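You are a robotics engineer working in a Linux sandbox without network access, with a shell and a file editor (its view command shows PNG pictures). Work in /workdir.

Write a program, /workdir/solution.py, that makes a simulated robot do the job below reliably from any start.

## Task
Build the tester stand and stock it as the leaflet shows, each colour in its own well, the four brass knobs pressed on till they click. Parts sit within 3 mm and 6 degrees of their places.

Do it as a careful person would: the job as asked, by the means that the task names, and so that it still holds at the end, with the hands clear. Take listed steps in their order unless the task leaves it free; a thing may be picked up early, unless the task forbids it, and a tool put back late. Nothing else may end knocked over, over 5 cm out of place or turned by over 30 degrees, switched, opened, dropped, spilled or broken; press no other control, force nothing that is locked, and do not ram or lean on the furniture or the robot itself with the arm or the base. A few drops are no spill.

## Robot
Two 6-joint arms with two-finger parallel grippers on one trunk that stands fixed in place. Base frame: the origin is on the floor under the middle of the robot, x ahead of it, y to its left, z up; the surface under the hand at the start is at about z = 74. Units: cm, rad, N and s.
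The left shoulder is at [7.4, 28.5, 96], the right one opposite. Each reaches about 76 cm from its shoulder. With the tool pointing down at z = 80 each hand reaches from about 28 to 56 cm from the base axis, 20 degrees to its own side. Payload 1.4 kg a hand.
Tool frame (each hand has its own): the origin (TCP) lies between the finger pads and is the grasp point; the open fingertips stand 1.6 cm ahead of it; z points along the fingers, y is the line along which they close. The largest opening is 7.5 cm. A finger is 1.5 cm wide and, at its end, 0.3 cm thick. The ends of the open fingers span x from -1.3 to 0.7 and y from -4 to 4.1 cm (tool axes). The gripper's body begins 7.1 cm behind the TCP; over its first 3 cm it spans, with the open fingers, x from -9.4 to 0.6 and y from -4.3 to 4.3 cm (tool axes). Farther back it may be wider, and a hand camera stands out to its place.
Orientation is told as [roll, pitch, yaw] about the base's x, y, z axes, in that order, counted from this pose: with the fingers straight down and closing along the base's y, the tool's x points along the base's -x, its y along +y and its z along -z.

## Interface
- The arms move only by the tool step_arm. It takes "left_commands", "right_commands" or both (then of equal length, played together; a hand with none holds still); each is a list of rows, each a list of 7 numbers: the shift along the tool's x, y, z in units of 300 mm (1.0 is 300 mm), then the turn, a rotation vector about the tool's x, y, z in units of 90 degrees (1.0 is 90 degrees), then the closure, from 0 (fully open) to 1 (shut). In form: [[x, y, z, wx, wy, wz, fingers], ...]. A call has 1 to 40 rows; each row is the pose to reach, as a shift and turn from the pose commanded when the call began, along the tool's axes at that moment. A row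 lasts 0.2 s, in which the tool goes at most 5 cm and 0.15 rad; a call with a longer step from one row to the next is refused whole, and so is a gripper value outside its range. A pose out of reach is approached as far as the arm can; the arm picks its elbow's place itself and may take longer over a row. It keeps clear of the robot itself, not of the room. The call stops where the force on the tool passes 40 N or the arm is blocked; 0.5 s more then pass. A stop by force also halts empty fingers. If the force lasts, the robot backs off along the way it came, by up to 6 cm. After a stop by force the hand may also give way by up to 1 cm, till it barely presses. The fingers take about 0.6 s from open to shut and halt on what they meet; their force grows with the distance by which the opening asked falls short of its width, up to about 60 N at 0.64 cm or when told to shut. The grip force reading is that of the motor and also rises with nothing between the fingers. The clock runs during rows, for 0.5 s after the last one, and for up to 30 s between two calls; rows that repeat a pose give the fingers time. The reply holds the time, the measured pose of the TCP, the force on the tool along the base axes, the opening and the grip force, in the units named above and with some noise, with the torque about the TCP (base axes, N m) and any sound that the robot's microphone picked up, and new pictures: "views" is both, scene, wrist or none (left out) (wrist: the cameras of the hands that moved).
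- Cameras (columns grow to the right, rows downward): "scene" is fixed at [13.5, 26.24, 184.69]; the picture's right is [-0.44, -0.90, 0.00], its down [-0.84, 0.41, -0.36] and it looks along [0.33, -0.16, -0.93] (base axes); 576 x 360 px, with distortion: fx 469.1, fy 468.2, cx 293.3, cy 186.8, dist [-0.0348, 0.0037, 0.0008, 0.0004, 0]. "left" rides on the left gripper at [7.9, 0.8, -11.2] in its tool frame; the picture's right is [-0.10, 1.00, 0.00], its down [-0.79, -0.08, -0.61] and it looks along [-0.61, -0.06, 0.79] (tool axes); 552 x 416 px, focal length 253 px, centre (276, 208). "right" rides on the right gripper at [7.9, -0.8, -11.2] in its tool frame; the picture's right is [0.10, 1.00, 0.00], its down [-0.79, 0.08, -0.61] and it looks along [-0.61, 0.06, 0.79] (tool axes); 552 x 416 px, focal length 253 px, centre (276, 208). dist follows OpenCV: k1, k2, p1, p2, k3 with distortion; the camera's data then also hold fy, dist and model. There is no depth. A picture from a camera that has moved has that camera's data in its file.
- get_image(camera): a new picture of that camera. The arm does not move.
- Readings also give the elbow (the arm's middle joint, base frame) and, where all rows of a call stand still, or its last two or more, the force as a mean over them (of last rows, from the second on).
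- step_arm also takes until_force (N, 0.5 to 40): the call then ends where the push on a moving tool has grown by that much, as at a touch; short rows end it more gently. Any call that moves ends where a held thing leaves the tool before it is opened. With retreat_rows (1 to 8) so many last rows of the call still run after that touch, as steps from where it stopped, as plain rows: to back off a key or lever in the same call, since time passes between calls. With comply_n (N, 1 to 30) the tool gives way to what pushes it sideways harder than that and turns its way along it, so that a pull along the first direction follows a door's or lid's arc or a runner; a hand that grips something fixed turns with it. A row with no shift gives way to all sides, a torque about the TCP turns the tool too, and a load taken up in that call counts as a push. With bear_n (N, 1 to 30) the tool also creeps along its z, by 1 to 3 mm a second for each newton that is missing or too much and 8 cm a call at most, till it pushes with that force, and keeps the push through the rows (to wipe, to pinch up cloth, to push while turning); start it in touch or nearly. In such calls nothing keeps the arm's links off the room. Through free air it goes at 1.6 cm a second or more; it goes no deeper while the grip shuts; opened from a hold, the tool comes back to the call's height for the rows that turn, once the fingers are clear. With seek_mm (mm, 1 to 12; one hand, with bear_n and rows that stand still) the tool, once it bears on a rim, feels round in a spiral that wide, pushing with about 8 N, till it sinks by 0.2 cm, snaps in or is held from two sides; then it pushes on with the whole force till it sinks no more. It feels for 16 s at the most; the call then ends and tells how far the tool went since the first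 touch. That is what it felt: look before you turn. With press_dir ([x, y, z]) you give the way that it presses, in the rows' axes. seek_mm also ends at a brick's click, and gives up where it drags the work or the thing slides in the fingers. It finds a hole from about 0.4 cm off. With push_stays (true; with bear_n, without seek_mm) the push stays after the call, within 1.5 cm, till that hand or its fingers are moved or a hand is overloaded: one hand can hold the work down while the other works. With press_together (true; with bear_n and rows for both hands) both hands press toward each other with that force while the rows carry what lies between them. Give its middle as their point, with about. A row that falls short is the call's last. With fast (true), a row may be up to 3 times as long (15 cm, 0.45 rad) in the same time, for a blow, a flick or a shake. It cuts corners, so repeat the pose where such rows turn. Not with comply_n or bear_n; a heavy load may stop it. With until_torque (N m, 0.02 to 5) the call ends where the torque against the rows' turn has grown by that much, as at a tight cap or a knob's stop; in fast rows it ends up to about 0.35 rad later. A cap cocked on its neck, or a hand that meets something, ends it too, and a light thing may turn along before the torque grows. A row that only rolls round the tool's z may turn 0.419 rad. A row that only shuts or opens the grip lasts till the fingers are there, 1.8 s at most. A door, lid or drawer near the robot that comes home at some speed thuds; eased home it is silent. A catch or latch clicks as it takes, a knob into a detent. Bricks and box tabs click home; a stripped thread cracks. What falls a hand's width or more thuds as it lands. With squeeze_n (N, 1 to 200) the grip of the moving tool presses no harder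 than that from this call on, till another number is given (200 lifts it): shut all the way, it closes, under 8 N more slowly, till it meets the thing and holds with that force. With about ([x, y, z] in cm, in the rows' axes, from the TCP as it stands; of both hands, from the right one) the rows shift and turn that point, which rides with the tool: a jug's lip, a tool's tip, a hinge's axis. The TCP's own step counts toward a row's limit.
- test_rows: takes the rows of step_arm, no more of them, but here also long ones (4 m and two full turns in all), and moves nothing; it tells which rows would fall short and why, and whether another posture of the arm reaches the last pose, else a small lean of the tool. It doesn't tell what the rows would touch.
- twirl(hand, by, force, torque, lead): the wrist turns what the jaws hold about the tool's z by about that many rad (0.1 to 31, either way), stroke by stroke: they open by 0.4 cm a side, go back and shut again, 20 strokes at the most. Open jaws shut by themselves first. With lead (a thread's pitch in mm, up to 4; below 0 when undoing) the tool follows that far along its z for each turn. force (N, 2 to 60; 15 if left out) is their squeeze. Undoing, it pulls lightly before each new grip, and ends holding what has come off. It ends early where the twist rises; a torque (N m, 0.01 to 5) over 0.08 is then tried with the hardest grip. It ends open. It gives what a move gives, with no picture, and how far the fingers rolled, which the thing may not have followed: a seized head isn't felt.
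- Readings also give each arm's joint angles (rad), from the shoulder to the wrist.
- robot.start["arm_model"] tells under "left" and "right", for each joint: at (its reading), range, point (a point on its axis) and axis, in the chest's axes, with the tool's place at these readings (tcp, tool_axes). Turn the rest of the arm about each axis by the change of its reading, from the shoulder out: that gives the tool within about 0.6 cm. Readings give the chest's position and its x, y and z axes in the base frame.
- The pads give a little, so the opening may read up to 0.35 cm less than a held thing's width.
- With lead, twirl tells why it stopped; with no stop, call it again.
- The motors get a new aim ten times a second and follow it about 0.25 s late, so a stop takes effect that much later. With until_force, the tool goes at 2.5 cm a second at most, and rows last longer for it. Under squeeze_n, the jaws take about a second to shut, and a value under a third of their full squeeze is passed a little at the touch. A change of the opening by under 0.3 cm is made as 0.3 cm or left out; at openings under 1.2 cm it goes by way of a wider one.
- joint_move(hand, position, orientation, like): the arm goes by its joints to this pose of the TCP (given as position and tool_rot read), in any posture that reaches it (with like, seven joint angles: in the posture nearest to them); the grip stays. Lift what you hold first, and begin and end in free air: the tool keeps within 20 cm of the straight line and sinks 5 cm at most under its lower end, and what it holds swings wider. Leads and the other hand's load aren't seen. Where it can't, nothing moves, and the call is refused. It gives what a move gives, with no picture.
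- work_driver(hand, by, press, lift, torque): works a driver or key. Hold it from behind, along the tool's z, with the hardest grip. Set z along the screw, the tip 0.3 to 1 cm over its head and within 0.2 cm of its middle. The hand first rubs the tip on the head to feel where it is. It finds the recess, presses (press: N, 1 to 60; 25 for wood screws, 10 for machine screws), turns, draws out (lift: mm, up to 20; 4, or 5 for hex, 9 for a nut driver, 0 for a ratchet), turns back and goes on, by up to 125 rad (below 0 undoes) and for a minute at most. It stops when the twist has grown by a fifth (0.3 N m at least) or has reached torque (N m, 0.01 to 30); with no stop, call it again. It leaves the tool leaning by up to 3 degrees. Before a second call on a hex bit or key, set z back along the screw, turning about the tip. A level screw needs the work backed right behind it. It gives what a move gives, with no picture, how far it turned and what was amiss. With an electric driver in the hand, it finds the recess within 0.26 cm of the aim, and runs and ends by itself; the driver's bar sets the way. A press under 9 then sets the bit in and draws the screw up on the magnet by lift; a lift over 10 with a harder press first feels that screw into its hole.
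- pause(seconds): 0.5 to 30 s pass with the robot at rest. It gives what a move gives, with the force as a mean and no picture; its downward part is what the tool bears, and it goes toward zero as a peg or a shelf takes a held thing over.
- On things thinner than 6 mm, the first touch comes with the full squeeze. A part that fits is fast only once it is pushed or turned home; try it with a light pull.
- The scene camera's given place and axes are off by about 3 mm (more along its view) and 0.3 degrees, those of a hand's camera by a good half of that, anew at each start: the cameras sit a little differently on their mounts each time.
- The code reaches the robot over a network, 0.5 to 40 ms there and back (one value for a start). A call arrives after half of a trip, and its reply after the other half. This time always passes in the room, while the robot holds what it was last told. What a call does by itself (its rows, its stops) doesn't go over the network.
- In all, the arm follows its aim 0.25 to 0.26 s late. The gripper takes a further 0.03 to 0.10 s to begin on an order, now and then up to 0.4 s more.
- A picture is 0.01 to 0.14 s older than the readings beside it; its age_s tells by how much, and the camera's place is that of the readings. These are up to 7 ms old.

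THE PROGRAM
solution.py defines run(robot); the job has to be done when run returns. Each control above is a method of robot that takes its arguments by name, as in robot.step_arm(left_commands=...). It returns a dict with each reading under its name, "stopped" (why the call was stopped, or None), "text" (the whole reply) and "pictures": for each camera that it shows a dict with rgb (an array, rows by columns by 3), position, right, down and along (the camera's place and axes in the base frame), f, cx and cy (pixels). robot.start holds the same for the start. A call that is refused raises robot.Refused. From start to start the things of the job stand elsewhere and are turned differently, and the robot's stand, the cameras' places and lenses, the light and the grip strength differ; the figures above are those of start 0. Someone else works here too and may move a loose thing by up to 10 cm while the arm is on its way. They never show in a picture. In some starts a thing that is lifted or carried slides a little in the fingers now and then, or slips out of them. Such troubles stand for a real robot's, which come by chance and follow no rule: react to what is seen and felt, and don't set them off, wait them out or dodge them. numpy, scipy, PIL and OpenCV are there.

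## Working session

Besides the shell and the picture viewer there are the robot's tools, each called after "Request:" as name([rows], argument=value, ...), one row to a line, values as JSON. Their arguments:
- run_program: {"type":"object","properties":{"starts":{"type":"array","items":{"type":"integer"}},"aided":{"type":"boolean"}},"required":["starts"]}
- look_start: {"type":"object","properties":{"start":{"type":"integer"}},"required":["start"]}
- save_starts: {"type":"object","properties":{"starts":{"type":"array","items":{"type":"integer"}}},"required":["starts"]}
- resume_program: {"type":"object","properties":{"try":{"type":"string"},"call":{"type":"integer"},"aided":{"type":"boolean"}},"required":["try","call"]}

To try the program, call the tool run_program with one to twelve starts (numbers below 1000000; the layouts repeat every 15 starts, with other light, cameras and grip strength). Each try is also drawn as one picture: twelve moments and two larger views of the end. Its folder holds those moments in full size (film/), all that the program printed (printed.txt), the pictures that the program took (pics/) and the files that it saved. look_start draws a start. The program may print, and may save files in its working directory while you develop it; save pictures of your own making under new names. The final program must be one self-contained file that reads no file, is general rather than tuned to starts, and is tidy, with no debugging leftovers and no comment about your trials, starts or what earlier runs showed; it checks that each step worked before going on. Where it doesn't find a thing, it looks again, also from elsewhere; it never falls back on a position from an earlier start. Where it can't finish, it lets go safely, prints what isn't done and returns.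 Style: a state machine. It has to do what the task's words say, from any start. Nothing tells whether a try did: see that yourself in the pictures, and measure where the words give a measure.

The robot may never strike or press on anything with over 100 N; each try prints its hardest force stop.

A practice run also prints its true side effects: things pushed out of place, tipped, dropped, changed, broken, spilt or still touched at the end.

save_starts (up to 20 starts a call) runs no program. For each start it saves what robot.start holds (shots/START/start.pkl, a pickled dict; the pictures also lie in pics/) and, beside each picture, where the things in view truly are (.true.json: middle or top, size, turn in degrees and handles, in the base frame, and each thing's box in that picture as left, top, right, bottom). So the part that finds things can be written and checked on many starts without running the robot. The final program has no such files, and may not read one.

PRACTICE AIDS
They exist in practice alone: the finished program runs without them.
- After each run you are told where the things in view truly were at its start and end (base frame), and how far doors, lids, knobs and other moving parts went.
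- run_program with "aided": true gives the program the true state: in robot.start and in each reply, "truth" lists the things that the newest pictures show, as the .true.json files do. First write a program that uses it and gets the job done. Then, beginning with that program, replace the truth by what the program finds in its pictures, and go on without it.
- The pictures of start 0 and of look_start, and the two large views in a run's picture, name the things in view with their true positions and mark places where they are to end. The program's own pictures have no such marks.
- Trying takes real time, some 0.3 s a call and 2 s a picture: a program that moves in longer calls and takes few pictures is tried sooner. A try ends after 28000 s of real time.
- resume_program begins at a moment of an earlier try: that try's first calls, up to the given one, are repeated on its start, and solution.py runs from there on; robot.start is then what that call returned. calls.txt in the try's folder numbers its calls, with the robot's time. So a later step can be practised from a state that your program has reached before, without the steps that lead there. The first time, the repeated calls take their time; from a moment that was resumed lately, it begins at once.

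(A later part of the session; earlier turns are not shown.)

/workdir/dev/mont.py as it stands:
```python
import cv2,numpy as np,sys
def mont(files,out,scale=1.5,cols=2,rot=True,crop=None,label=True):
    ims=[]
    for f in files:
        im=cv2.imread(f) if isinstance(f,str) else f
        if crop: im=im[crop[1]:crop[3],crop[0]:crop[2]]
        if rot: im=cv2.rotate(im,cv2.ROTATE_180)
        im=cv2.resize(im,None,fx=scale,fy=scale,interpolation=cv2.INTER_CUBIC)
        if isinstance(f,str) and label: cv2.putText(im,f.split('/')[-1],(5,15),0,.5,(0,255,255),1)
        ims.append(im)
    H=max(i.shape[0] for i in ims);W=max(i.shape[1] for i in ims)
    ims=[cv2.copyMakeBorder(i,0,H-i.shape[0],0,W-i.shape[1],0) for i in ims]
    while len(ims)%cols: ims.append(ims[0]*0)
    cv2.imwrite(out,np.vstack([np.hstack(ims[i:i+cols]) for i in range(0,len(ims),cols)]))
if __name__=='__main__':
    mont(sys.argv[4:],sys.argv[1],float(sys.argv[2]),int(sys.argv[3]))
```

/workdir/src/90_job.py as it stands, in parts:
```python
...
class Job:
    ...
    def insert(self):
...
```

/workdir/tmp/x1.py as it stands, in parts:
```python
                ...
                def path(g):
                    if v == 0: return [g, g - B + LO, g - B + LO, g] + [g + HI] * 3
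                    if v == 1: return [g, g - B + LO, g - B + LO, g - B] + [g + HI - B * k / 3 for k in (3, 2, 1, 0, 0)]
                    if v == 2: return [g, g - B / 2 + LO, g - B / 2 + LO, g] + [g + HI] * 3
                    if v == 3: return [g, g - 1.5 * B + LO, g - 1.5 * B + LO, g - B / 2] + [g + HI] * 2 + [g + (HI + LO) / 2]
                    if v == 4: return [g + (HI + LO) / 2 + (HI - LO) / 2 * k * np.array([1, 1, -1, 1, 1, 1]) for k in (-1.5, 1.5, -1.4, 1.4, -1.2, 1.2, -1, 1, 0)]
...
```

View /workdir/tmp/m1.png

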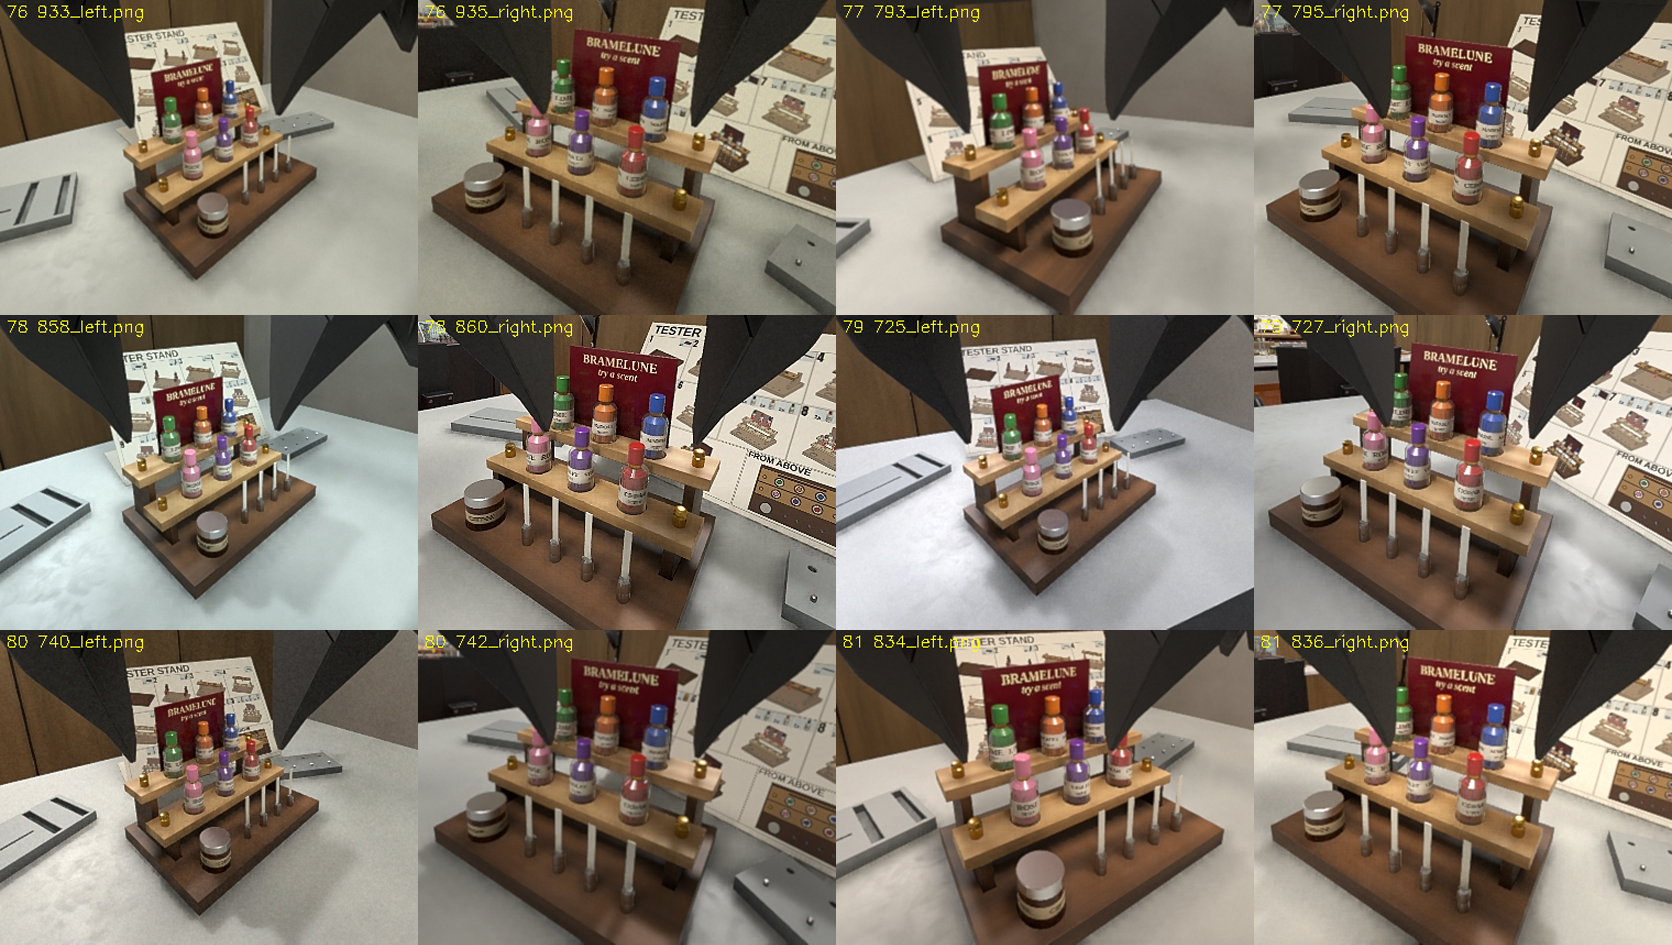

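View /workdir/tmp/m2.png

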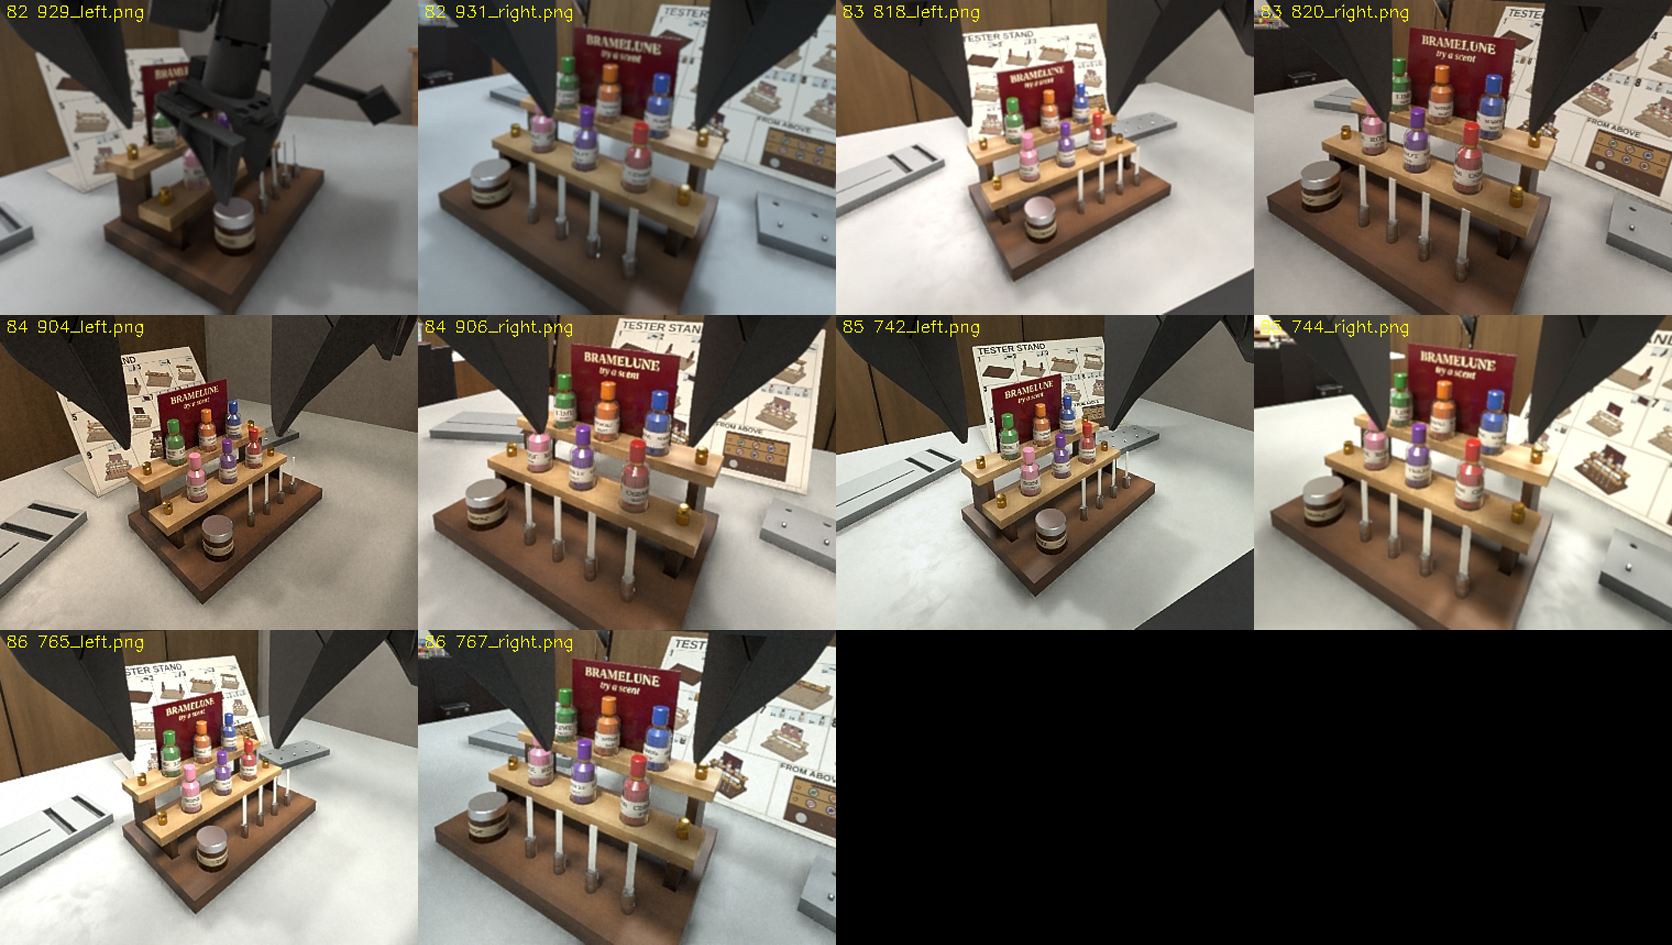

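```bash
cd /workdir; cat src/55_scene.py; cat src/57_steps.py
```

```text
# ---------------------------------------------------------------- the things on the table

INKS = {"green": (0.25, 0.43, 0.25), "orange": (0.7, 0.42, 0.25), "blue": (0.19, 0.27, 0.52),
        "pink": (0.72, 0.46, 0.55), "purple": (0.29, 0.2, 0.4), "red": (0.52, 0.19, 0.19)}
LEANING = spreads((0.05, 0.15, 0.1), (0.5, 3.5, 0.3))


def sliding(pose, distance, degrees):
    """The spread of a thing that slides and turns on the table."""
    to_own = adjoint(frame(pose[:3, :3].T))
    return to_own @ spreads((distance, distance, 0), (0, 0, degrees)) @ to_own.T


def on_table(pose):
    return flat(*pose[:2, 3], yaw_of(pose))


class Seat:
    """A place on a carrier (None for the table), and how deep a thing goes into it."""

    way_in = np.zeros(3)

    def __init__(self, carrier, place, depth=0.0):
        self.carrier, self.place, self.depth = carrier, place, depth

    @property
    def pose(self):
        return self.place if self.carrier is None else self.carrier.pose @ self.place

    @property
    def guides(self):
        """The things that have to be seen to know where the seat is."""
        return [self.carrier] if self.carrier else []


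class ShelfSeat(Seat):
    """A pair of pins, wherever the panels stand in their slots. The shelf comes in from the front, clear of the step behind."""

    way_in = np.array([-1.3, 0, 0])

    def __init__(self, base, panels, pin, hole_x):
        self.carrier, self.panels, self.pin, self.hole_x, self.depth = base, panels, pin, hole_x, PIN

    @property
    def place(self):
        right, left = (apply(panel.place, (self.pin[0], 0, self.pin[1])) for panel in self.panels)
        across = left - right
        return frame(rot_z(np.arctan2(-across[0], across[1])), (left + right) / 2) @ shift(-self.hole_x)

    @property
    def guides(self):
        return self.panels


class Scene:
    def __init__(self, belief):
        self.belief, self.things = belief, []
        self.base = self.add("base", BASE, BASE_GRIP)
        self.rack = self.add("rack", RACK, RACK_GRIP)
        self.panels = [self.add("side panel", PANEL, PANEL_GRIP, Seat(self.rack, shift(0, y, 0.6), 1.4)) for y in POCKET_YS]
        self.board = self.add("name board", BOARD, BOARD_GRIP, Seat(self.rack, shift(-1.5, 4.2, 0.4), 1.6))
        self.upper = self.add("slotted shelf", SLOTTED_SHELF, SLOTTED_GRIP)
        self.lower = self.add("plain shelf", PLAIN_SHELF, PLAIN_GRIP)
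        self.tray = self.add("tray", TRAY)
        self.knobs = [self.add("knob", KNOB, KNOB_GRIP, Seat(self.tray, shift(-2.2, y, TRAY_TOP), 0.6)) for y in TRAY_YS]
        self.holders = [self.add("blotter holder", HOLDER, HOLDER_GRIP, Seat(self.tray, shift(2.2, y, 0.6), PEG)) for y in TRAY_YS]
        self.easel = self.add("easel", EASEL)
        self.leaflet = self.add("leaflet", LEAFLET).put(self.easel, shift(z=0.55) @ frame(rot_y(rad(30))), spreads(0, 0))
        self.testers = {colour: self.add(f"{colour} tester", tester_bottle(colour), TESTER_GRIP) for colour in INKS}
        self.jar = self.add("jar", JAR, JAR_GRIP)
        self.structure = [*self.panels, self.lower, self.upper]

    def add(self, name, shape, grip=None, seat=None):
        thing = Thing(self.belief, name, shape, grip)
        self.things.append(thing)
        if seat:
            thing.put(seat.carrier, seat.place, SEATED).seat = seat
        return thing

    def group(self, first, without=()):
        """A thing and all that rests on it."""
        return [first] + [t for part in self.things if part.carrier is first and part not in without for t in self.group(part, without)]

    def known(self, without=()):
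        return [t for t in self.things if t.known and t not in without]

    def roots(self):
        return [t for t in self.things if t.carrier is None]

    def missing(self):
        return [t for t in self.roots() if not t.known]

    def room_around(self, thing, poses):
        """The gap between the thing, were it at each of the poses, and all that doesn't rest on it."""
        low, high = thing.shape.low, thing.shape.high
        xs, ys = (np.linspace(a, b, int((b - a) / 2) + 3) for a, b in zip(low[:2], high[:2]))
        points = apply(poses, lattice(xs, ys, np.arange(0, high[2], 1.5) + 0.7))
        return clearance(points, np.zeros(points.shape[1]), self.known(without=self.group(thing)))

    def free_spots(self, thing, side, posture=np.eye(4)):
        """Poses for a thing on one side of the table, with room all round."""
        turns = range(-180, 180, 30) if thing.grip.round else (-30, -15, 0, 15, 30)
        poses = flat(*grid(range(30, 58, 3), MIRROR[side] * np.arange(5, 45, 3), rad(turns))) @ posture
        return poses[self.room_around(thing, poses) > 2.9]

    def sightings(self, picture, thing):
        """Places where the picture may show the thing, each with its slack. One that has been seen before may have fallen over."""
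        def all_over(step, yaws):
            return flat(*grid(np.arange(21, 68 if small else 80, step), np.arange(-62, 58, step), rad(yaws)))

        small = thing.shape.high[:2].max() < 3
        searches = [(all_over(0.5, 0), 0.3, 3) if small else (all_over(1, range(-48, 49, 6)), 0.6, 3)]
        if thing.may_fall and thing.last_seen is not None:
            searches.append((all_over(1, range(0, 360, 15)) @ thing.shape.lying, 0.5, 6))
        return [(place, sliding(place, cm, degrees))
                for places, cm, degrees in searches for place in likely_places(picture, self.group(thing), places)]

    def find(self, picture, thing):
        """Searches the picture for a thing anywhere on the table; True if it is there."""
        before = thing.place
        thing.put(None, flat(0, 0), spreads(0, 0))
        best, best_merit = None, 0
        for place, slack in self.sightings(picture, thing):
            thing.place = place
            if self.room_around(thing, place[None])[0] < -0.65:
                continue
            fit = Fit(picture, self.group(thing), self.known(), slack).run()
            unmistakable = fit.count > 200 and fit.share > 0.93
            tint = max(fit.tint() or 0, 0.4 * unmistakable)
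            if thing.fallen:  # Its colours show less truly, so its edges have to be the plainer.
                tint = 0.45 * (tint > 0.18 and fit.share > 0.74 and fit.count > 75)
            merit = (fit.share + tint - thing.shape.crisp - 0.45) * fit.count
            if fit.count > 0.2 * len(fit.edges) + 30 and fit.share > thing.shape.crisp and tint > 0.35 and merit > best_merit:
                best, best_merit = (place, fit), merit
        if best is None:
            thing.place = before
            if thing.known:
                thing.loosen(sliding(before, 0.5, 2))
            return False
        thing.place = best[0]
        best[1].accept(sliding(thing.place, 4, 15))
        thing.seat, thing.last_seen = None, thing.pose
        return True

    def slacks(self, thing):
        """How far the thing may have gone unnoticed: as a rule, and after each kind of mishap."""
        if thing.carrier is None:
            return sliding(thing.pose, 0.02, 0.08), sliding(thing.pose, 0.6, 3)
        if isinstance(thing.carrier, Thing):
            return spreads(0.005, 0.02), LEANING if thing is self.board else spreads(0.05, 1.0) if thing.settled else spreads(0.25, 2.5)
        return thing.slip(0.02, 0.2), spreads((0.04, 0.04, 0.6), 0.5), thing.slip(0.08, 5)

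    def observe(self, picture, group, needed):
        """Fits a group to the picture: True if it is there, False if it plainly isn't, None if that can't be told."""
        crisp = group[0].shape.crisp
        usual, *mishaps = (Fit(picture, group, self.known(), slack) for slack in self.slacks(group[0]))
        if usual.count < (min(20, len(group[0].shape.edges) / 4) if needed else 40):
            return None
        best = usual.run()
        doubt = 0.85 if isinstance(group[0].carrier, Limb) else crisp - (0.07 if needed else 0.2)
        if usual.surprise > 4.5 or usual.share < doubt:
            mishap = max((fit.run() for fit in mishaps), key=lambda fit: fit.share - 0.02 * fit.surprise)
            if usual.surprise > 4.5 or mishap.share > max(usual.share + 0.12 + 3 / max(usual.count, 1), crisp - 0.07):
                best = mishap
        if best.surprise < 4.5 and best.share > crisp - (0.18 if needed and best is usual and not group[0].may_fall else 0.07):
            best.accept()
            return True
        return False if best.share < crisp - 0.25 or (best.tint() or 1) < 0.15 else None

    def study(self, picture, needed=()):
        """Corrects the camera and all things in sight, the needed ones each by itself. Returns the verdict on each."""
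        roots = [t for t in self.roots() if t.known]
        parts = [t for t in needed if t.carrier is not None]
        verdicts = {}
        for thing in roots + parts:
            verdicts[thing] = self.observe(picture, self.group(thing, parts), thing in needed)
            if verdicts[thing] is False and thing.carrier is None:
                verdicts[thing] = self.find(picture, thing)
        return verdicts

    def read_plan(self, picture):
        """The testers in the order of the leaflet's plan, or None unless its colours are plain to see."""
        fit = Fit(picture, [self.leaflet], self.known(), spreads(0.1, 0.3)).run()
        dots = np.array([*PLAN_DOTS, BLANK_PAPER])
        pixels = picture.pixels(apply(fit.relative, dots[:, None] + lattice(0, (-0.08, 0, 0.08), (-0.08, 0, 0.08))))
        if not picture.shows(pixels).all() or not fit.unhidden(dots, fit.solids).all():
            return None
        colours = picture.colour[picture.index(pixels)].mean(1)
        misses = norm(chroma(colours[:-1] / colours[-1])[:, None] - chroma(np.array(list(INKS.values()))), axis=2)
        rows, order = linear_sum_assignment(misses ** 2)
        return [self.testers[list(INKS)[i]] for i in order] if misses[rows, order].max() < 0.13 else None


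# ---------------------------------------------------------------- the steps, and making them possible

LIFT, EASY_ENOUGH, SHOVE_COST = 1.0, 3.0, 2.0
MAY_STAY_CM, MAY_STAY_TURN = 4.2, rad(26)


class Step:
    """Putting one thing into its seat. With a stopover it may change hands there; an interim step only parks it."""

    def __init__(self, thing, seat, stopover=None, clicks=False, interim=False):
        self.thing, self.seat, self.stopover, self.clicks, self.interim = thing, seat, stopover, clicks, interim

    @property
    def sites(self):
        depth = self.thing.seat.depth if self.thing.seat else 0.0
        return [(self.thing.pose, depth + LIFT), (self.seat.pose, self.seat.depth + LIFT)]

    def error(self):
        """How far the thing is from its seat, in cm and degrees; a round thing may face any way."""
        off = inv(self.seat.pose) @ self.thing.pose
        return norm(off[:3, 3]), np.degrees(tilt_of(off) if self.thing.grip.round else norm(rotvec(off[:3, :3])))

    @property
    def done(self):
        return self.thing.settled and self.thing.seat is self.seat

    def seated(self):
        if not (self.thing.known and self.seat.carrier.known):
            return False
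        distance, degrees = self.error()
        return distance < 0.35 and degrees < 5.5


def leaflet_steps(scene, testers):
    base, (right, left) = scene.base, scene.panels
    left_slot, right_slot = (Seat(base, shift(SLOT_X, y, BASE_TOP - PANEL_DEPTH), PANEL_DEPTH) for y in SIDE_YS)
    pins = [Seat(panel, shift(x, 0, z + SHELF_TOP), PIN - SHELF_TOP) for x, z in PINS[::-1] for panel in (left, right)]
    wells = [Seat(shelf, shift(x, y, SHELF_TOP - WELL_DEPTH), WELL_DEPTH)
             for shelf, x in ((scene.upper, UPPER_WELL_X), (scene.lower, 0)) for y in WELL_YS]
    holes = [Seat(base, shift(FRONT_ROW_X, y, BASE_TOP - PEG), PEG) for y in HOLDER_YS]
    return [Step(right, right_slot, stopover=left_slot), Step(left, left_slot),
            Step(scene.lower, ShelfSeat(base, scene.panels, PINS[0], 0)),
            Step(scene.upper, ShelfSeat(base, scene.panels, PINS[1], UPPER_HOLE_X)),
            *(Step(knob, pin, clicks=True) for knob, pin in zip(scene.knobs, pins)),
            Step(scene.board, Seat(scene.upper, shift(BOARD_SLOT_X, 0, SHELF_TOP - BOARD_DEPTH), BOARD_DEPTH)),
            *map(Step, testers, wells), *map(Step, scene.holders, holes),
            Step(scene.jar, Seat(base, shift(FRONT_ROW_X, JAR_Y, BASE_TOP - JAR_DEPTH), JAR_DEPTH))]


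def grasp_for(arms, scene, step):
    return best_grasp(arms, step.thing, [(*site, scene.known(without=[step.thing])) for site in step.sites])


def righting_grasp(arms, scene, thing):
    """A grasp of a fallen thing that lets it be stood up; failing that, any grasp."""
    site = shift(z=-0.55) @ thing.pose, LIFT, scene.known(without=[thing])
    best = min((Grasp(arm, thing, [site, (flat(*arm.middle[:2]), LIFT, [])]) for arm in arms), key=lambda grasp: grasp.cost)
    return best if best.cost < 8 else best_grasp(arms, thing, [site])


def resting_place(arm, scene, origin):
    """The handiest seat for the load, where it came from or on a free spot, and the cost of working there.

    A fallen thing that can't be stood up in this grasp is laid down again where a better grasp has room.
    """
    thing, grip, things, fallen = arm.load, arm.load.grip, scene.known(without=[arm.load]), on_its_side(origin.pose)
    postures = [np.eye(4)] * grip.stands + [thing.shape.lying] * int(fallen)
    seats = [origin] + [Seat(None, pose) for posture in postures for pose in scene.free_spots(thing, arm.side, posture)]
    poses = np.array([seat.pose for seat in seats])
    costs = awkwardness(arm, poses @ inv(thing.place), origin.depth + LIFT, grip, things)
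    extra = norm((poses - thing.pose)[:, :2, 3], axis=1) / 10 + [5 * bool(seat.depth) for seat in seats]
    if fallen:
        better = grip.fallen.poses[grip.fallen.costs.argmin()]
        extra += np.where(on_its_side(poses), 4 + awkwardness(arm, poses @ better, LIFT, grip, things), 0)
    best = np.argmin(costs + extra)
    return seats[best], costs[best]


def astray(thing, poses, share=1.0):
    """Whether the thing would be too far from where it was found to be left there."""
    off = inv(thing.home) @ poses
    return (norm(off[..., :2, 3], axis=-1) > share * MAY_STAY_CM) | (np.abs(yaw_of(off)) > share * MAY_STAY_TURN)


def slide(start, end, shares):
    """Poses on the table between two others."""
    shares = np.asarray(shares)[..., None]
    turn = wrap(yaw_of(end) - yaw_of(start))
    return frame(rot_z(yaw_of(start) + shares[..., 0] * turn), start[..., :3, 3] * (1 - shares) + end[..., :3, 3] * shares)


class Shove:
    """Sliding something over the table to a new pose."""

    def __init__(self, arms, scene, thing, pose):
        self.thing, self.pose = thing, pose
        sites = [(thing.pose, 0.4, scene.known(without=[thing])), (pose, 0.4, scene.known(without=scene.group(thing)))]
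        self.grasp = best_grasp(arms, thing, sites)


def crowding(scene, poses):
    """A cost for the base at each pose: the finished stand would be in the way of a hand that has yet to pull the rack."""
    rack = scene.rack
    if len(scene.group(rack)) == 1 and not astray(rack, rack.pose):
        return np.zeros(len(poses))
    hold = rack.pose @ tool_pose((-2, np.mean(POCKET_YS), RACK_TOP), 0, rad(42))
    pulls = (0, 0 if rack.shoved else -3)
    centres = apply(inv(poses), np.vstack([apply(shift(x) @ hold, BODY_SPHERES[:, :3]) for x in pulls]))
    gaps = STAND.distance(centres.reshape(-1, 3)).reshape(len(poses), len(pulls), -1) - BODY_SPHERES[:, 3]
    return 3 * np.clip(1 - gaps.min((1, 2)) / 2.0, 0, 2)


def shove_choices(arms, scene, thing):
    """Poses to which a thing on the table might be slid, the present one first, and the cost of each."""
    if thing.grip is None or thing.grip.round:
        return thing.pose[None], np.zeros(1)
    dx, dy, turn = grid((0, 2, -2, -3.8, -6.5, -10), (0, -1.5, 1.5, -3.5, 3.5, 6.5), (0, -6, 6, -14, 14, -24, 24, -38, 38))
    poses = flat(thing.pose[0, 3] + dx, thing.pose[1, 3] + dy, yaw_of(thing.pose) + rad(turn))
    room = np.minimum(*(scene.room_around(thing, slide(thing.pose, poses, np.full(len(poses), share))) for share in (0.5, 1)))
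    costs = SHOVE_COST + np.hypot(dx, dy) / 8 + np.abs(turn) / (20 if thing is scene.base else 50)
    if thing in (scene.base, scene.rack):
        costs += (4 if thing is scene.base else 1.5) * SHOVE_COST * astray(thing, poses)
    if thing is scene.base:
        costs += crowding(scene, poses)
    holds, others = thing.grip.poses, scene.known(without=[thing])
    costs += np.min([awkwardness(arm, thing.pose @ holds, 0.4, thing.grip, others)
                     + awkwardness(arm, poses[:, None] @ holds, 0.4, thing.grip) for arm in arms], (0, 2))
    costs[0] = 0
    free = (room >= min(1.5, room[0])) & np.isfinite(costs)
    return poses[free], costs[free]


def helpful_shove(arms, scene, step, present_cost):
    """A shove of the part, of what it stands in or of the base that makes the step worth the while; or None."""
    def cost_with(places):
        before = [root.place for root in roots]
        for root, place in zip(roots, places):
            root.place = place
        cost = grasp_for(arms, scene, step).cost
        for root, place in zip(roots, before):
            root.place = place
        return cost

    grip, ends = step.thing.grip, (step.thing.root, step.seat.carrier.root)
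    roots = list(dict.fromkeys(ends))
    choices = [shove_choices(arms, scene, root) for root in roots]
    holds = grip.spins[::4, None] @ grip.poses
    tables = [[price[:, None] + sum(awkwardness(arm, (poses @ inv(root.pose) @ pose)[:, None, None] @ holds, lift, grip).min(1)
                                    for end, (pose, lift) in zip(ends, step.sites) if end is root)
               for root, (poses, price) in zip(roots, choices)] for arm in arms]
    for _ in range(60):
        totals = np.array([grip.costs + sum(table.min(0) for table in own) for own in tables])
        arm, hold = np.unravel_index(totals.argmin(), totals.shape)
        picks = [table[:, hold].argmin() for table in tables[arm]]
        if not totals[arm, hold] < present_cost:
            break
        if not any(picks):
            tables[arm][0][0, hold] = np.inf
            continue
        which = np.flatnonzero(picks)[0]
        shove = Shove(arms, scene, roots[which], choices[which][0][picks[which]])
        picked = [poses[pick] for (poses, _), pick in zip(choices, picks)]
        if shove.grasp.cost < 6 and cost_with(picked) < min(present_cost - SHOVE_COST, 8):
            return shove
        for own in tables:
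            own[which][picks[which]] = np.inf
    return None


def clearing_shove(arms, scene):
    """A shove of the base that makes room for a hand at the rack; or None."""
    poses, costs = shove_choices(arms, scene, scene.base)
    crowded = crowding(scene, poses)
    for i in sorted(np.flatnonzero(crowded < crowded[0] - 1), key=costs.__getitem__)[:20]:
        shove = Shove(arms, scene, scene.base, poses[i])
        if shove.grasp.cost < 6:
            return shove
    return None


def shove_back(arms, scene, thing):
    """The easiest shove that takes a thing back near to where it was found; or None."""
    shoves = [Shove(arms, scene, thing, pose) for pose in slide(thing.pose, thing.home, np.linspace(0.2, 1, 9))
              if not astray(thing, pose, 0.8) and scene.room_around(thing, pose[None])[0] > 0.3]
    return min((shove for shove in shoves if np.isfinite(shove.grasp.cost)), key=lambda shove: shove.grasp.cost, default=None)
```

```bash
cd /workdir; cat src/35_belief.py; cat src/40_vision.py
```

```text
# ---------------------------------------------------------------- what is known, and how well

SEATED = spreads((0.05, 0.05, 0.03), (0.3, 0.3, 0.4))


class Belief:
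    """One Kalman filter over the errors in the poses of arms, cameras and things.

    Each member has a slot in the error vector, tells how its pose (a twist in its own axes)
    depends on that vector, and takes corrections.
    """

    def __init__(self):
        self.members, self.covariance = [], np.zeros((0, 0))

    def join(self, member, covariance):
        self.members.append(member)
        self.covariance = block_diag(self.covariance, covariance)
        return slice(len(self.covariance) - len(covariance), len(self.covariance))

    def spread(self, H):
        return H @ self.covariance @ H.T

    def learn(self, H, prior, x, posterior):
        """Takes in that H times the errors, once spread as prior, has been narrowed to x and posterior."""
        gain = np.linalg.solve(prior, H @ self.covariance).T
        self.covariance -= gain @ (prior - posterior) @ gain.T
        self.covariance = (self.covariance + self.covariance.T) / 2
        for member in self.members:
            member.correct(gain[member.slot] @ x)

    def measure(self, H, x, deviation):
        self.learn(H, self.spread(H) + deviation ** 2 * np.eye(len(x)), x, 0)

    def loosen(self, slot, covariance, kept=1.0):
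        self.covariance[slot] *= kept
        self.covariance[:, slot] *= kept
        self.covariance[slot, slot] += covariance

    def redefine(self, slot, H):
        F = np.eye(len(self.covariance))
        F[slot] = H
        self.covariance = F @ self.covariance @ F.T


class Thing:
    """Something whose place is kept relative to what carries it: another thing, an arm, or the table (None)."""

    def __init__(self, belief, name, shape=None, grip=None):
        self.belief, self.name, self.shape, self.grip = belief, name, shape, grip
        self.place = self.carrier = self.seat = self.last_seen = None
        self.shoved, self.settled, self.way_home = False, False, np.eye(4)
        self.slot = belief.join(self, spreads(0, 0))

    @property
    def root(self):
        return self.carrier.root if isinstance(self.carrier, Thing) else self

    @property
    def known(self):
        return self.root.place is not None

    @property
    def pose(self):
        return self.place if self.carrier is None else self.carrier.pose @ self.place

    @property
    def home(self):
        """Where it would be if the robot had not shoved it."""
        return self.pose @ self.way_home

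    @property
    def may_fall(self):
        return self.carrier is None and bool(self.grip and self.grip.fallen)

    @property
    def fallen(self):
        return self.carrier is None and on_its_side(self.place)

    def sensitivity(self):
        if self.carrier is None:
            H = np.zeros((6, len(self.belief.covariance)))
        else:
            H = adjoint(inv(self.place)) @ self.carrier.sensitivity()
        H[:, self.slot] += np.eye(6)
        return H

    def sensitivity_from(self, other):
        """The same for the pose as seen from another member."""
        return self.sensitivity() - adjoint(inv(self.pose) @ other.pose) @ other.sensitivity()

    def correct(self, change):
        if self.place is not None:
            self.place = self.place @ twist(change)

    def loosen(self, covariance):
        self.belief.loosen(self.slot, covariance)

    def put(self, carrier, place, covariance):
        self.carrier, self.place = carrier, place
        self.belief.loosen(self.slot, covariance, kept=0.0)
        return self

    def shoved_from(self, home):
        self.shoved, self.way_home = True, inv(self.pose) @ home

    def forget(self):
        self.seat, self.settled, self.last_seen = None, False, self.pose if self.known else self.last_seen
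        self.put(None, None, spreads(0, 0))

    def settle(self, seat):
        """Takes in that the thing is there to stay in a seat, whose place is known better than a picture tells."""
        self.put(seat.carrier, seat.place, SEATED)
        self.seat, self.settled = seat, True

    def hand_over(self, carrier):
        self.belief.redefine(self.slot, self.sensitivity_from(carrier))
        self.carrier, self.place = carrier, inv(carrier.pose) @ self.pose

    def slip(self, cm, degrees):
        """The spread of a held thing that slides between the pads."""
        to_own = adjoint(inv(self.place) @ frame(p=PINCH))
        return to_own @ spreads((cm, 0.1 * cm, cm), (degrees / 8, degrees, degrees / 8)) @ to_own.T

    def pinched_by(self, arm, hold):
        """Hands the thing to an arm whose fingers have centred it and squared it up; hold is the tool's pose as meant."""
        self.hand_over(arm)
        to_own = adjoint(inv(self.place) @ frame(p=PINCH))
        self.loosen(to_own @ spreads((0.06, 0.3, 0.06), (2, 0.6, 2)) @ to_own.T)
        if self.grip.round:
            points = [(0, 0, apply(hold, PINCH)[2] + z) for z in (-1, 1)]
        else:
            points = apply(hold, PINCH + np.array([(-1, 0, -1), (1, 0, -1), (0, 0, 1)]))
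        across = self.place[1, :3]
        H = np.c_[np.tile(across, (len(points), 1)), np.cross(points, across)] @ self.sensitivity_from(arm)
        self.belief.measure(H, -apply(self.place, points)[:, 1], 0.015)


class Limb:
    """An arm's true pose from its readings.

    Each joint is off by a constant and the whole arm by a small motion, which about cancel for a hand over the middle of the table.
    Each joint also lags by its gear's play, and the tool is off by a twist that changes as the arm moves.
    """

    OFFSETS = np.array([0.012, 0.012, 0.03, 0.06, 0.035, 0.06])
    PLAY = np.array([2.8, 1.2, 0.4, 0.6, 1.7, 1.1]) / 1000
    MOUNT, FLEX, JITTER = spreads(0.3, (0.2, 0.7, 0)), spreads(0.12, 0.28), spreads(0.03, 0.08)

    def __init__(self, belief, side):
        self.belief, self.side, self.q, self.width = belief, side, None, None
        self.offsets, self.mount, self.flex, self.lag = np.zeros((4, 6))
        self.middle, self.via = np.array([40, MIRROR[side] * 29, 94]), []
        causes = block_diag(np.diag(self.OFFSETS), np.sqrt(self.MOUNT))
        causes[6:9, :6] = -jacobian(side, inverse(side, tool_pose(self.middle)), self.middle)[:3] * self.OFFSETS
        self.slot = belief.join(self, block_diag(causes @ causes.T, self.FLEX))
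        self.camera = Thing(belief, "camera").put(self, nominal_mount(side), spreads(0.15, 0.22))

    @property
    def stand(self):
        return frame(p=self.middle) @ twist(self.mount) @ frame(p=-self.middle)

    def pose_at(self, q):
        return self.stand @ forward(self.side, q + self.offsets + self.lag) @ twist(self.flex)

    def joints_for(self, pose):
        return inverse(self.side, inv(self.stand) @ pose @ inv(twist(self.flex))) - self.offsets - self.lag

    def jacobian(self, q, point):
        return jacobian(self.side, q + self.offsets, apply(inv(self.stand), point))

    @property
    def pose(self):
        return self.pose_at(self.q)

    def sensitivity(self):
        pose, H = self.pose, np.zeros((6, len(self.belief.covariance)))
        joints = block_diag(pose[:3, :3].T, pose[:3, :3].T) @ self.jacobian(self.q, pose[:3, 3])
        H[:, self.slot] = np.hstack([joints, adjoint(inv(pose) @ frame(p=self.middle)), np.eye(6)])
        return H

    def correct(self, change):
        self.offsets, self.mount, self.flex = np.array([self.offsets, self.mount, self.flex]) + change.reshape(3, 6)

    def read(self, reply):
        angles = Rotation.from_euler("xyz", reply[f"{self.side}_tool_rot"])
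        q = inverse(self.side, frame(angles.as_matrix() @ TOOL_DOWN, reply[f"{self.side}_position"]))
        before = q if self.q is None else self.q
        for step in np.diff([before, *self.via, q], axis=0):
            self.lag = np.clip(self.lag - step * (np.abs(step) > self.PLAY / 3), -self.PLAY, self.PLAY)
        moved = norm(q - before)
        kept = np.exp(-moved / 0.9)
        noise = (1 - kept ** 2) * self.FLEX + min(0.1 + moved / 0.01, 1) * self.JITTER
        self.belief.loosen(slice(self.slot.stop - 6, self.slot.stop), noise, kept)
        self.q, self.flex, self.via, self.width = q, kept * self.flex, [], reply[f"{self.side}_width"]


# ---------------------------------------------------------------- pictures

CAMERA_PLACE = np.array([7.9, 0.8, -11.2])
CAMERA_AXES = np.array([[-0.096, 0.9954, 0.001], [-0.786, -0.076, -0.6135], [-0.6107, -0.059, 0.7897]])
FINGER = np.array([(0.65, 0.0, 1.3), (0.65, 0.3, 1.3), (-0.7, 0.0, 1.5), (-0.7, 0.3, 1.5), (0.65, 0.7, -1.6), (-3.1, 0.0, -1.6),
                   (0.65, 2.4, -5.2), (-5.2, 0.0, -3.9), (0.65, 2.4, -7.1), (0.65, 0.0, -7.1), (-5.2, 0.0, -7.1)])
COLOURS = {"walnut": (0.62, 0.44, 0.33), "shaded walnut": (0.4, 0.28, 0.2), "maple": (1.1, 0.93, 0.7), "maroon": (0.34, 0.15, 0.15),
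           "grey": (0.56, 0.58, 0.6), "brass": (0.6, 0.46, 0.17), "coffee": (0.25, 0.19, 0.16), "print": (0.45, 0.35, 0.31),
           "lid": (0.65, 0.6, 0.59), "label": (0.6, 0.53, 0.38),
           "green": (0.33, 0.68, 0.32), "orange": (1.1, 0.66, 0.37), "blue": (0.26, 0.41, 0.85),
           "pink": (1.02, 0.63, 0.78), "purple": (0.6, 0.38, 0.85), "red": (0.78, 0.26, 0.24)}


def nominal_mount(side):
    m = MIRROR[side]
    axes = CAMERA_AXES * [1, m, 1] * np.array([m, 1, 1])[:, None]
    return frame(Rotation.from_matrix(axes.T).as_matrix(), CAMERA_PLACE * [1, m, 1])


def chroma(rgb):
    return rgb / (np.sum(rgb, -1, keepdims=True) + 1e-6)


def likeness(rgb, name):
    """How much white-balanced colours look like the named one, from 0 to 1."""
    wanted = np.array(COLOURS[name])
    leeway = 0.02 + 0.25 * norm(chroma(wanted) - 1 / 3)
    lightness = np.log((rgb.sum(-1) + 0.03) / wanted.sum()) / (0.15 + 4 * leeway)
    return np.exp(-0.5 * ((chroma(rgb) - chroma(wanted)) ** 2).sum(-1) / leeway ** 2 - 0.5 * lightness ** 2)


class Picture:
    """A hand camera's picture. It is of use until that arm moves."""

    def __init__(self, data, limb, white=None):
        rgb = np.asarray(data["rgb"], np.float32)
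        self.camera, self.focal = limb.camera, data["f"]
        self.centre = np.array([data["cx"] - 0.5, data["cy"] - 0.5])
        self.size = np.array(rgb.shape[1::-1])
        self.white = np.percentile(rgb[:self.size[1] // 2:4, ::4], 90, axis=(0, 1)).astype(np.float32) if white is None else white
        self.colour, self.colour_maps = rgb / self.white, {}
        self.smooth = cv2.GaussianBlur(self.colour ** 0.8, (0, 0), 0.6)
        self.blocked = np.zeros(rgb.shape[:2], np.uint8)
        self.block_fingers(limb, 4)
        self.block_out(limb, [(0.7, y, z) for y in (-6.5, 6.5) for z in (-6.7, -11.0)], 4)

    def pixels(self, in_camera):
        return in_camera[..., :2] / np.maximum(in_camera[..., 2:], 0.5) * self.focal + self.centre

    def index(self, pixels):
        whole = np.clip(pixels.round().astype(int), 0, self.size - 1)
        return whole[..., 1], whole[..., 0]

    def block_out(self, limb, in_tool, margin):
        points = apply(inv(self.camera.pose) @ limb.pose, in_tool)
        if points[:, 2].min() > 0.5:
            hull = cv2.convexHull(np.clip(self.pixels(points), -5000, 5000).round().astype(np.int32))
            cv2.fillConvexPoly(self.blocked, hull, 1)
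            cv2.polylines(self.blocked, [hull], True, 1, 2 * margin + 1)

    def block_spheres(self, centres, radii):
        for point, radius in zip(apply(inv(self.camera.pose), centres), radii):
            if point[2] > radius + 1:
                cv2.circle(self.blocked, self.pixels(point).round().astype(int).tolist(), int(self.focal * radius / point[2]), 1, -1)

    def block_fingers(self, limb, margin):
        for sign in (1, -1):
            finger = (FINGER + [0, limb.width / 2, 0]) * [1, sign, 1]
            for part in (finger[:6], finger[4:]):
                self.block_out(limb, part, margin)

    def shows(self, pixels):
        return ((pixels > 3) & (pixels < self.size - 4)).all(-1) & (self.blocked[self.index(pixels)] == 0)

    @cached_property
    def response(self):
        """For eight directions, the strength of the best edge across it within three pixels."""
        gx, gy = (cv2.Sobel(self.smooth, cv2.CV_32F, *order) / 8 for order in ((1, 0), (0, 1)))
        xx, xy, yy = (gx * gx).sum(2), (gx * gy).sum(2), (gy * gy).sum(2)
        strength = np.minimum(np.sqrt(xx + yy) / 0.08, 1) * (self.blocked == 0)
        direction = np.arctan2(2 * xy, xx - yy)
        disc = cv2.getStructuringElement(cv2.MORPH_ELLIPSE, (7, 7))
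        maps = [strength * np.maximum(np.cos(direction - k * np.pi / 4), 0) ** 2 for k in range(8)]
        return np.array([cv2.GaussianBlur(cv2.dilate(m, disc), (0, 0), 1.5) for m in maps])

    def colour_scores(self, colour, in_camera):
        if colour not in self.colour_maps:
            scores = np.where(self.blocked, 0, cv2.blur(likeness(self.colour, colour), (3, 3)) - 0.2)
            scores[[0, -1]] = scores[:, [0, -1]] = 0
            self.colour_maps[colour] = scores
        return self.colour_maps[colour][self.index(self.pixels(in_camera))]

    def project(self, T, edges):
        """Edge samples under one pose in the camera's axes, or a stack of poses: points, pixels and normals."""
        points = apply(T, edges[:, :3])
        pixels = self.pixels(points)
        along = self.pixels(apply(T, edges[:, :3] + 0.01 * edges[:, 3:])) - pixels
        along /= norm(along, axis=-1, keepdims=True) + 1e-12
        return points, pixels, along[..., ::-1] * (-1, 1)

    def edge_scores(self, poses, edges):
        _, pixels, normals = self.project(poses, edges)
        bins = np.round(np.arctan2(normals[..., 1], normals[..., 0]) * 8 / np.pi).astype(int) % 8
        return np.where(self.shows(pixels), self.response[(bins, *self.index(pixels))] - 0.3, 0).mean(-1), pixels

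    def nearest_edges(self, pixels, normals, reach):
        """Along each normal, the offset of the likeliest edge within reach pixels, and how clear it is (0 to 1)."""
        offsets = np.arange(-reach - 1.5, reach + 1.6, 0.5)
        tangents = normals[:, ::-1] * (1, -1)
        profile = 0
        for aside in (-1, 0, 1):
            at = (pixels[:, None] + offsets[:, None] * normals[:, None] + aside * tangents[:, None]).astype(np.float32)
            profile = profile + cv2.remap(self.smooth, at[..., 0], at[..., 1], cv2.INTER_LINEAR, borderMode=cv2.BORDER_REPLICATE) / 3
        slope = norm(profile[:, 2:] - profile[:, :-2], axis=2)
        before, here, after, offsets = slope[:, :-2], slope[:, 1:-1], slope[:, 2:], offsets[2:-2]
        merit = np.sqrt(here) * ((here >= before) & (here >= after)) * np.exp(-0.5 * (offsets / reach) ** 2)
        best = np.arange(len(pixels)), merit.argmax(1)
        fine = 0.25 * (before[best] - after[best]) / np.minimum(before[best] - 2 * here[best] + after[best], -1e-9)
        clarity = np.clip((here[best] - 0.015) / 0.06, 0, 1) * (merit[best] > 0)
        return offsets[best[1]] + np.clip(fine, -0.5, 0.5), clarity


def distinct_best(scores, pixels, apart, keep):
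    chosen = []
    for i in np.argsort(-scores)[:300]:
        if all(np.abs(pixels[i] - pixels[k]).mean() > apart for k in chosen):
            chosen.append(i)
        if len(chosen) == keep:
            break
    return chosen


class Fit:
    """Matches the edges of things that move as one to a picture.

    The unknown is a twist of the first thing as the camera sees it; the belief, and any slack, hold it to zero.
    Misses count in pixels or, close up, in units of FINEST cm.
    """

    INDEPENDENT, FINEST = 20, 0.07

    def __init__(self, picture, group, others=(), slack=0):
        self.picture, self.thing, self.slack = picture, group[0], slack
        back = inv(self.thing.pose)
        self.group = [(t, back @ t.pose) for t in group]
        self.solids = self.group + [(t, back @ t.pose) for t in others if t not in group]
        self.guess = inv(back @ picture.camera.pose)
        self.H = self.thing.sensitivity_from(picture.camera)
        self.prior = self.thing.belief.spread(self.H) + spreads(0.015, 0.05) + slack
        self.x = np.zeros(6)
        self.edges = self.visible_edges()
        points, pixels, _ = picture.project(self.guess, self.edges)
        self.count = int((picture.shows(pixels) & (points[:, 2] > 1)).sum())
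        self.share = self.surprise = 0

    @property
    def relative(self):
        return self.guess @ twist(self.x)

    def unhidden(self, points, solids):
        eye, clear = inv(self.relative)[:3, 3], np.ones(len(points), bool)
        for thing, T in solids:
            back = inv(T)
            clear &= ~thing.shape.hides(apply(back, points), apply(back, eye))
        return clear

    def visible_edges(self):
        eye, edges = inv(self.relative)[:3, 3], []
        for thing, T in self.group:
            own = thing.shape.edges_from(apply(inv(T), eye))
            edges.append(np.hstack([apply(T, own[:, :3]), own[:, 3:] @ T[:3, :3].T]))
        edges = np.vstack(edges)
        return edges[self.unhidden(edges[:, :3], self.solids)]

    def refine(self, x, reaches):
        """The twist that puts the edges on those nearby, with the rows, misses and weights of that match."""
        picture, information = self.picture, np.linalg.inv(self.prior)
        for reach in reaches:
            points, pixels, normals = picture.project(self.guess @ twist(x), self.edges)
            seen = picture.shows(pixels) & (points[:, 2] > 1)
            if seen.sum() < 6:
                return x, np.zeros((0, 6)), np.zeros(0), np.zeros(0), np.zeros(0)
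            own, normals = self.edges[seen, :3], normals[seen]
            grain = np.maximum(self.FINEST * picture.focal / points[seen, 2:], 1)
            offsets, clarity = picture.nearest_edges(pixels[seen], normals * grain, reach)
            targets, normals = pixels[seen] + offsets[:, None] * normals * grain, normals / grain
            for _ in range(4):
                T = self.guess @ twist(x)
                points = apply(T, own)
                misses = ((targets - picture.pixels(points)) * normals).sum(1)
                pull = np.c_[normals, -(normals * points[:, :2]).sum(1) / points[:, 2]] * picture.focal / points[:, 2:]
                J = np.c_[pull @ self.guess[:3, :3], np.cross(own, pull @ T[:3, :3])]
                weights = clarity / (1 + (misses / (0.25 * reach)) ** 2) / (0.4 * reach) ** 2
                step = np.linalg.solve(J.T @ (J * weights[:, None]) + information, J.T @ (weights * misses) - information @ x)
                x, misses = x + step, misses - J @ step
        return x, J, misses, weights, clarity

    def starts(self):
        """The guess and, if the edges may be far from it, the best of many random twists."""
        def poses_at(xs):
            return self.guess @ frame(Rotation.from_rotvec(xs[:, 3:]).as_matrix(), xs[:, :3])

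        edges = self.edges[self.picture.shows(self.picture.project(self.guess, self.edges)[1])]
        edges = edges[::max(1, len(edges) // 70)]
        draws = np.random.default_rng(0).multivariate_normal(np.zeros(6), self.prior, 2400, method="eigh")
        scatter = np.median(norm(self.picture.pixels(apply(poses_at(draws[:30]), edges[:, :3])).std(0), axis=1))
        if scatter < 1.5:
            return [np.zeros(6)], (4, 2.5)
        xs = 1.3 * draws[:int(25 * scatter ** 2)]
        if scatter > 6:
            best = xs[distinct_best(*self.picture.edge_scores(poses_at(xs), edges), 4, 8)]
            xs = (best[:, None] + 0.3 * draws[:200]).reshape(-1, 6)
        return [np.zeros(6)] + list(xs[distinct_best(*self.picture.edge_scores(poses_at(xs), edges), 2.5, 5)]), (6, 4, 2.5)

    def run(self):
        if self.count < 8:
            return self
        information, best = np.linalg.inv(self.prior), -np.inf
        starts, reaches = self.starts()
        for x in starts:
            x, _, misses, _, clarity = self.refine(x, reaches)
            merit = (clarity * np.exp(-0.5 * (misses / 0.6) ** 2) - 0.25).sum() - 0.5 * x @ information @ x
            if merit > best:
                best, self.x = merit, x
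        self.edges = self.visible_edges()
        self.x, J, misses, weights, clarity = self.refine(self.x, (2.5, 1.5, 1.5))
        self.count = len(misses)
        self.share = ((np.abs(misses) < 0.8) & (clarity > 0.1)).sum() / max(self.count, 1)
        weights = weights * min(1, self.INDEPENDENT / max(self.count, 1))
        self.weight, self.pull = J.T @ (J * weights[:, None]), J.T @ (weights * (misses + J @ self.x))
        estimate = np.linalg.solve(self.weight + information, self.pull)
        self.surprise = np.sqrt(estimate @ information @ estimate)
        return self

    def tint(self):
        """How well the colours agree where the things should show them; None if none is in sight."""
        agreement = []
        for thing, T in self.group:
            for colour, points in thing.shape.spots.items():
                points = apply(T, points)
                pixels = self.picture.pixels(apply(self.relative, points))
                seen = self.picture.shows(pixels) & self.unhidden(points, [s for s in self.solids if s[0] is not thing])
                agreement += list(likeness(self.picture.colour[self.picture.index(pixels[seen])], colour))
        return np.mean(agreement) if agreement else None

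    def accept(self, slack=0):
        self.thing.loosen(self.slack + slack)
        posterior = np.linalg.inv(self.weight + np.linalg.inv(self.prior + slack))
        self.thing.belief.learn(self.H, self.prior + slack, posterior @ self.pull, posterior)


def likely_places(picture, group, places, keep=4):
    """Of many places for the group's first thing, those where colours and edges agree best with the picture."""
    back, to_camera = inv(group[0].pose), inv(picture.camera.pose)
    middles = apply(to_camera, places[:, :3, 3] + 2 * UP)
    pixels = picture.pixels(middles)
    places = places[(middles[:, 2] > 3) & ((pixels > -60) & (pixels < picture.size + 60)).all(1)]
    if len(places) == 0:
        return []
    tints = np.hstack([picture.colour_scores(colour, apply(to_camera @ places, apply(back @ thing.pose, points)))
                       for thing in group for colour, points in thing.shape.spots.items()]).mean(1)
    order = np.argsort(-tints)[:2500]
    places, tints = places[order], tints[order]
    group[0].place = places[0]
    edges = Fit(picture, group).edges
    scores, pixels = picture.edge_scores(to_camera @ places, edges[::max(1, len(edges) // 80)])
    return places[distinct_best(scores + tints, pixels, 6, keep)]
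```

```bash
cd /workdir; ls runs/040_start84/pics | grep png | sort -n | awk -F_ '$1>=360 && $1<=470' | tr '\n' ' '; python3 - <<'E'
import glob,sys
sys.path.insert(0,'dev')
from mont import mont
F=sorted(glob.glob(f'runs/040_start84/pics/*.png'),key=lambda f:int(f.split('/')[-1].split('_')[0]))
F=[f for f in F if 368<=int(f.split('/')[-1].split('_')[0])<=410]
mont(F[:16],'tmp/m.png',0.75,4)
E
```

```text
362_left.png 366_left.png 370_left.png 370_right.png 376_left.png 376_right.png 378_left.png 378_right.png 387_left.png 387_right.png 391_left.png 391_right.png 393_right.png 396_right.png 398_right.png 402_left.png 404_right.png 407_right.png 409_right.png 413_left.png 415_right.png 418_right.png 420_right.png 423_left.png 426_right.png 429_right.png 431_right.png 434_left.png 436_right.png 440_right.png 442_right.png 445_left.png 447_right.png 450_right.png 452_right.png 456_left.png 458_right.png 461_right.png 463_right.png 466_left.png 468_right.png 
```

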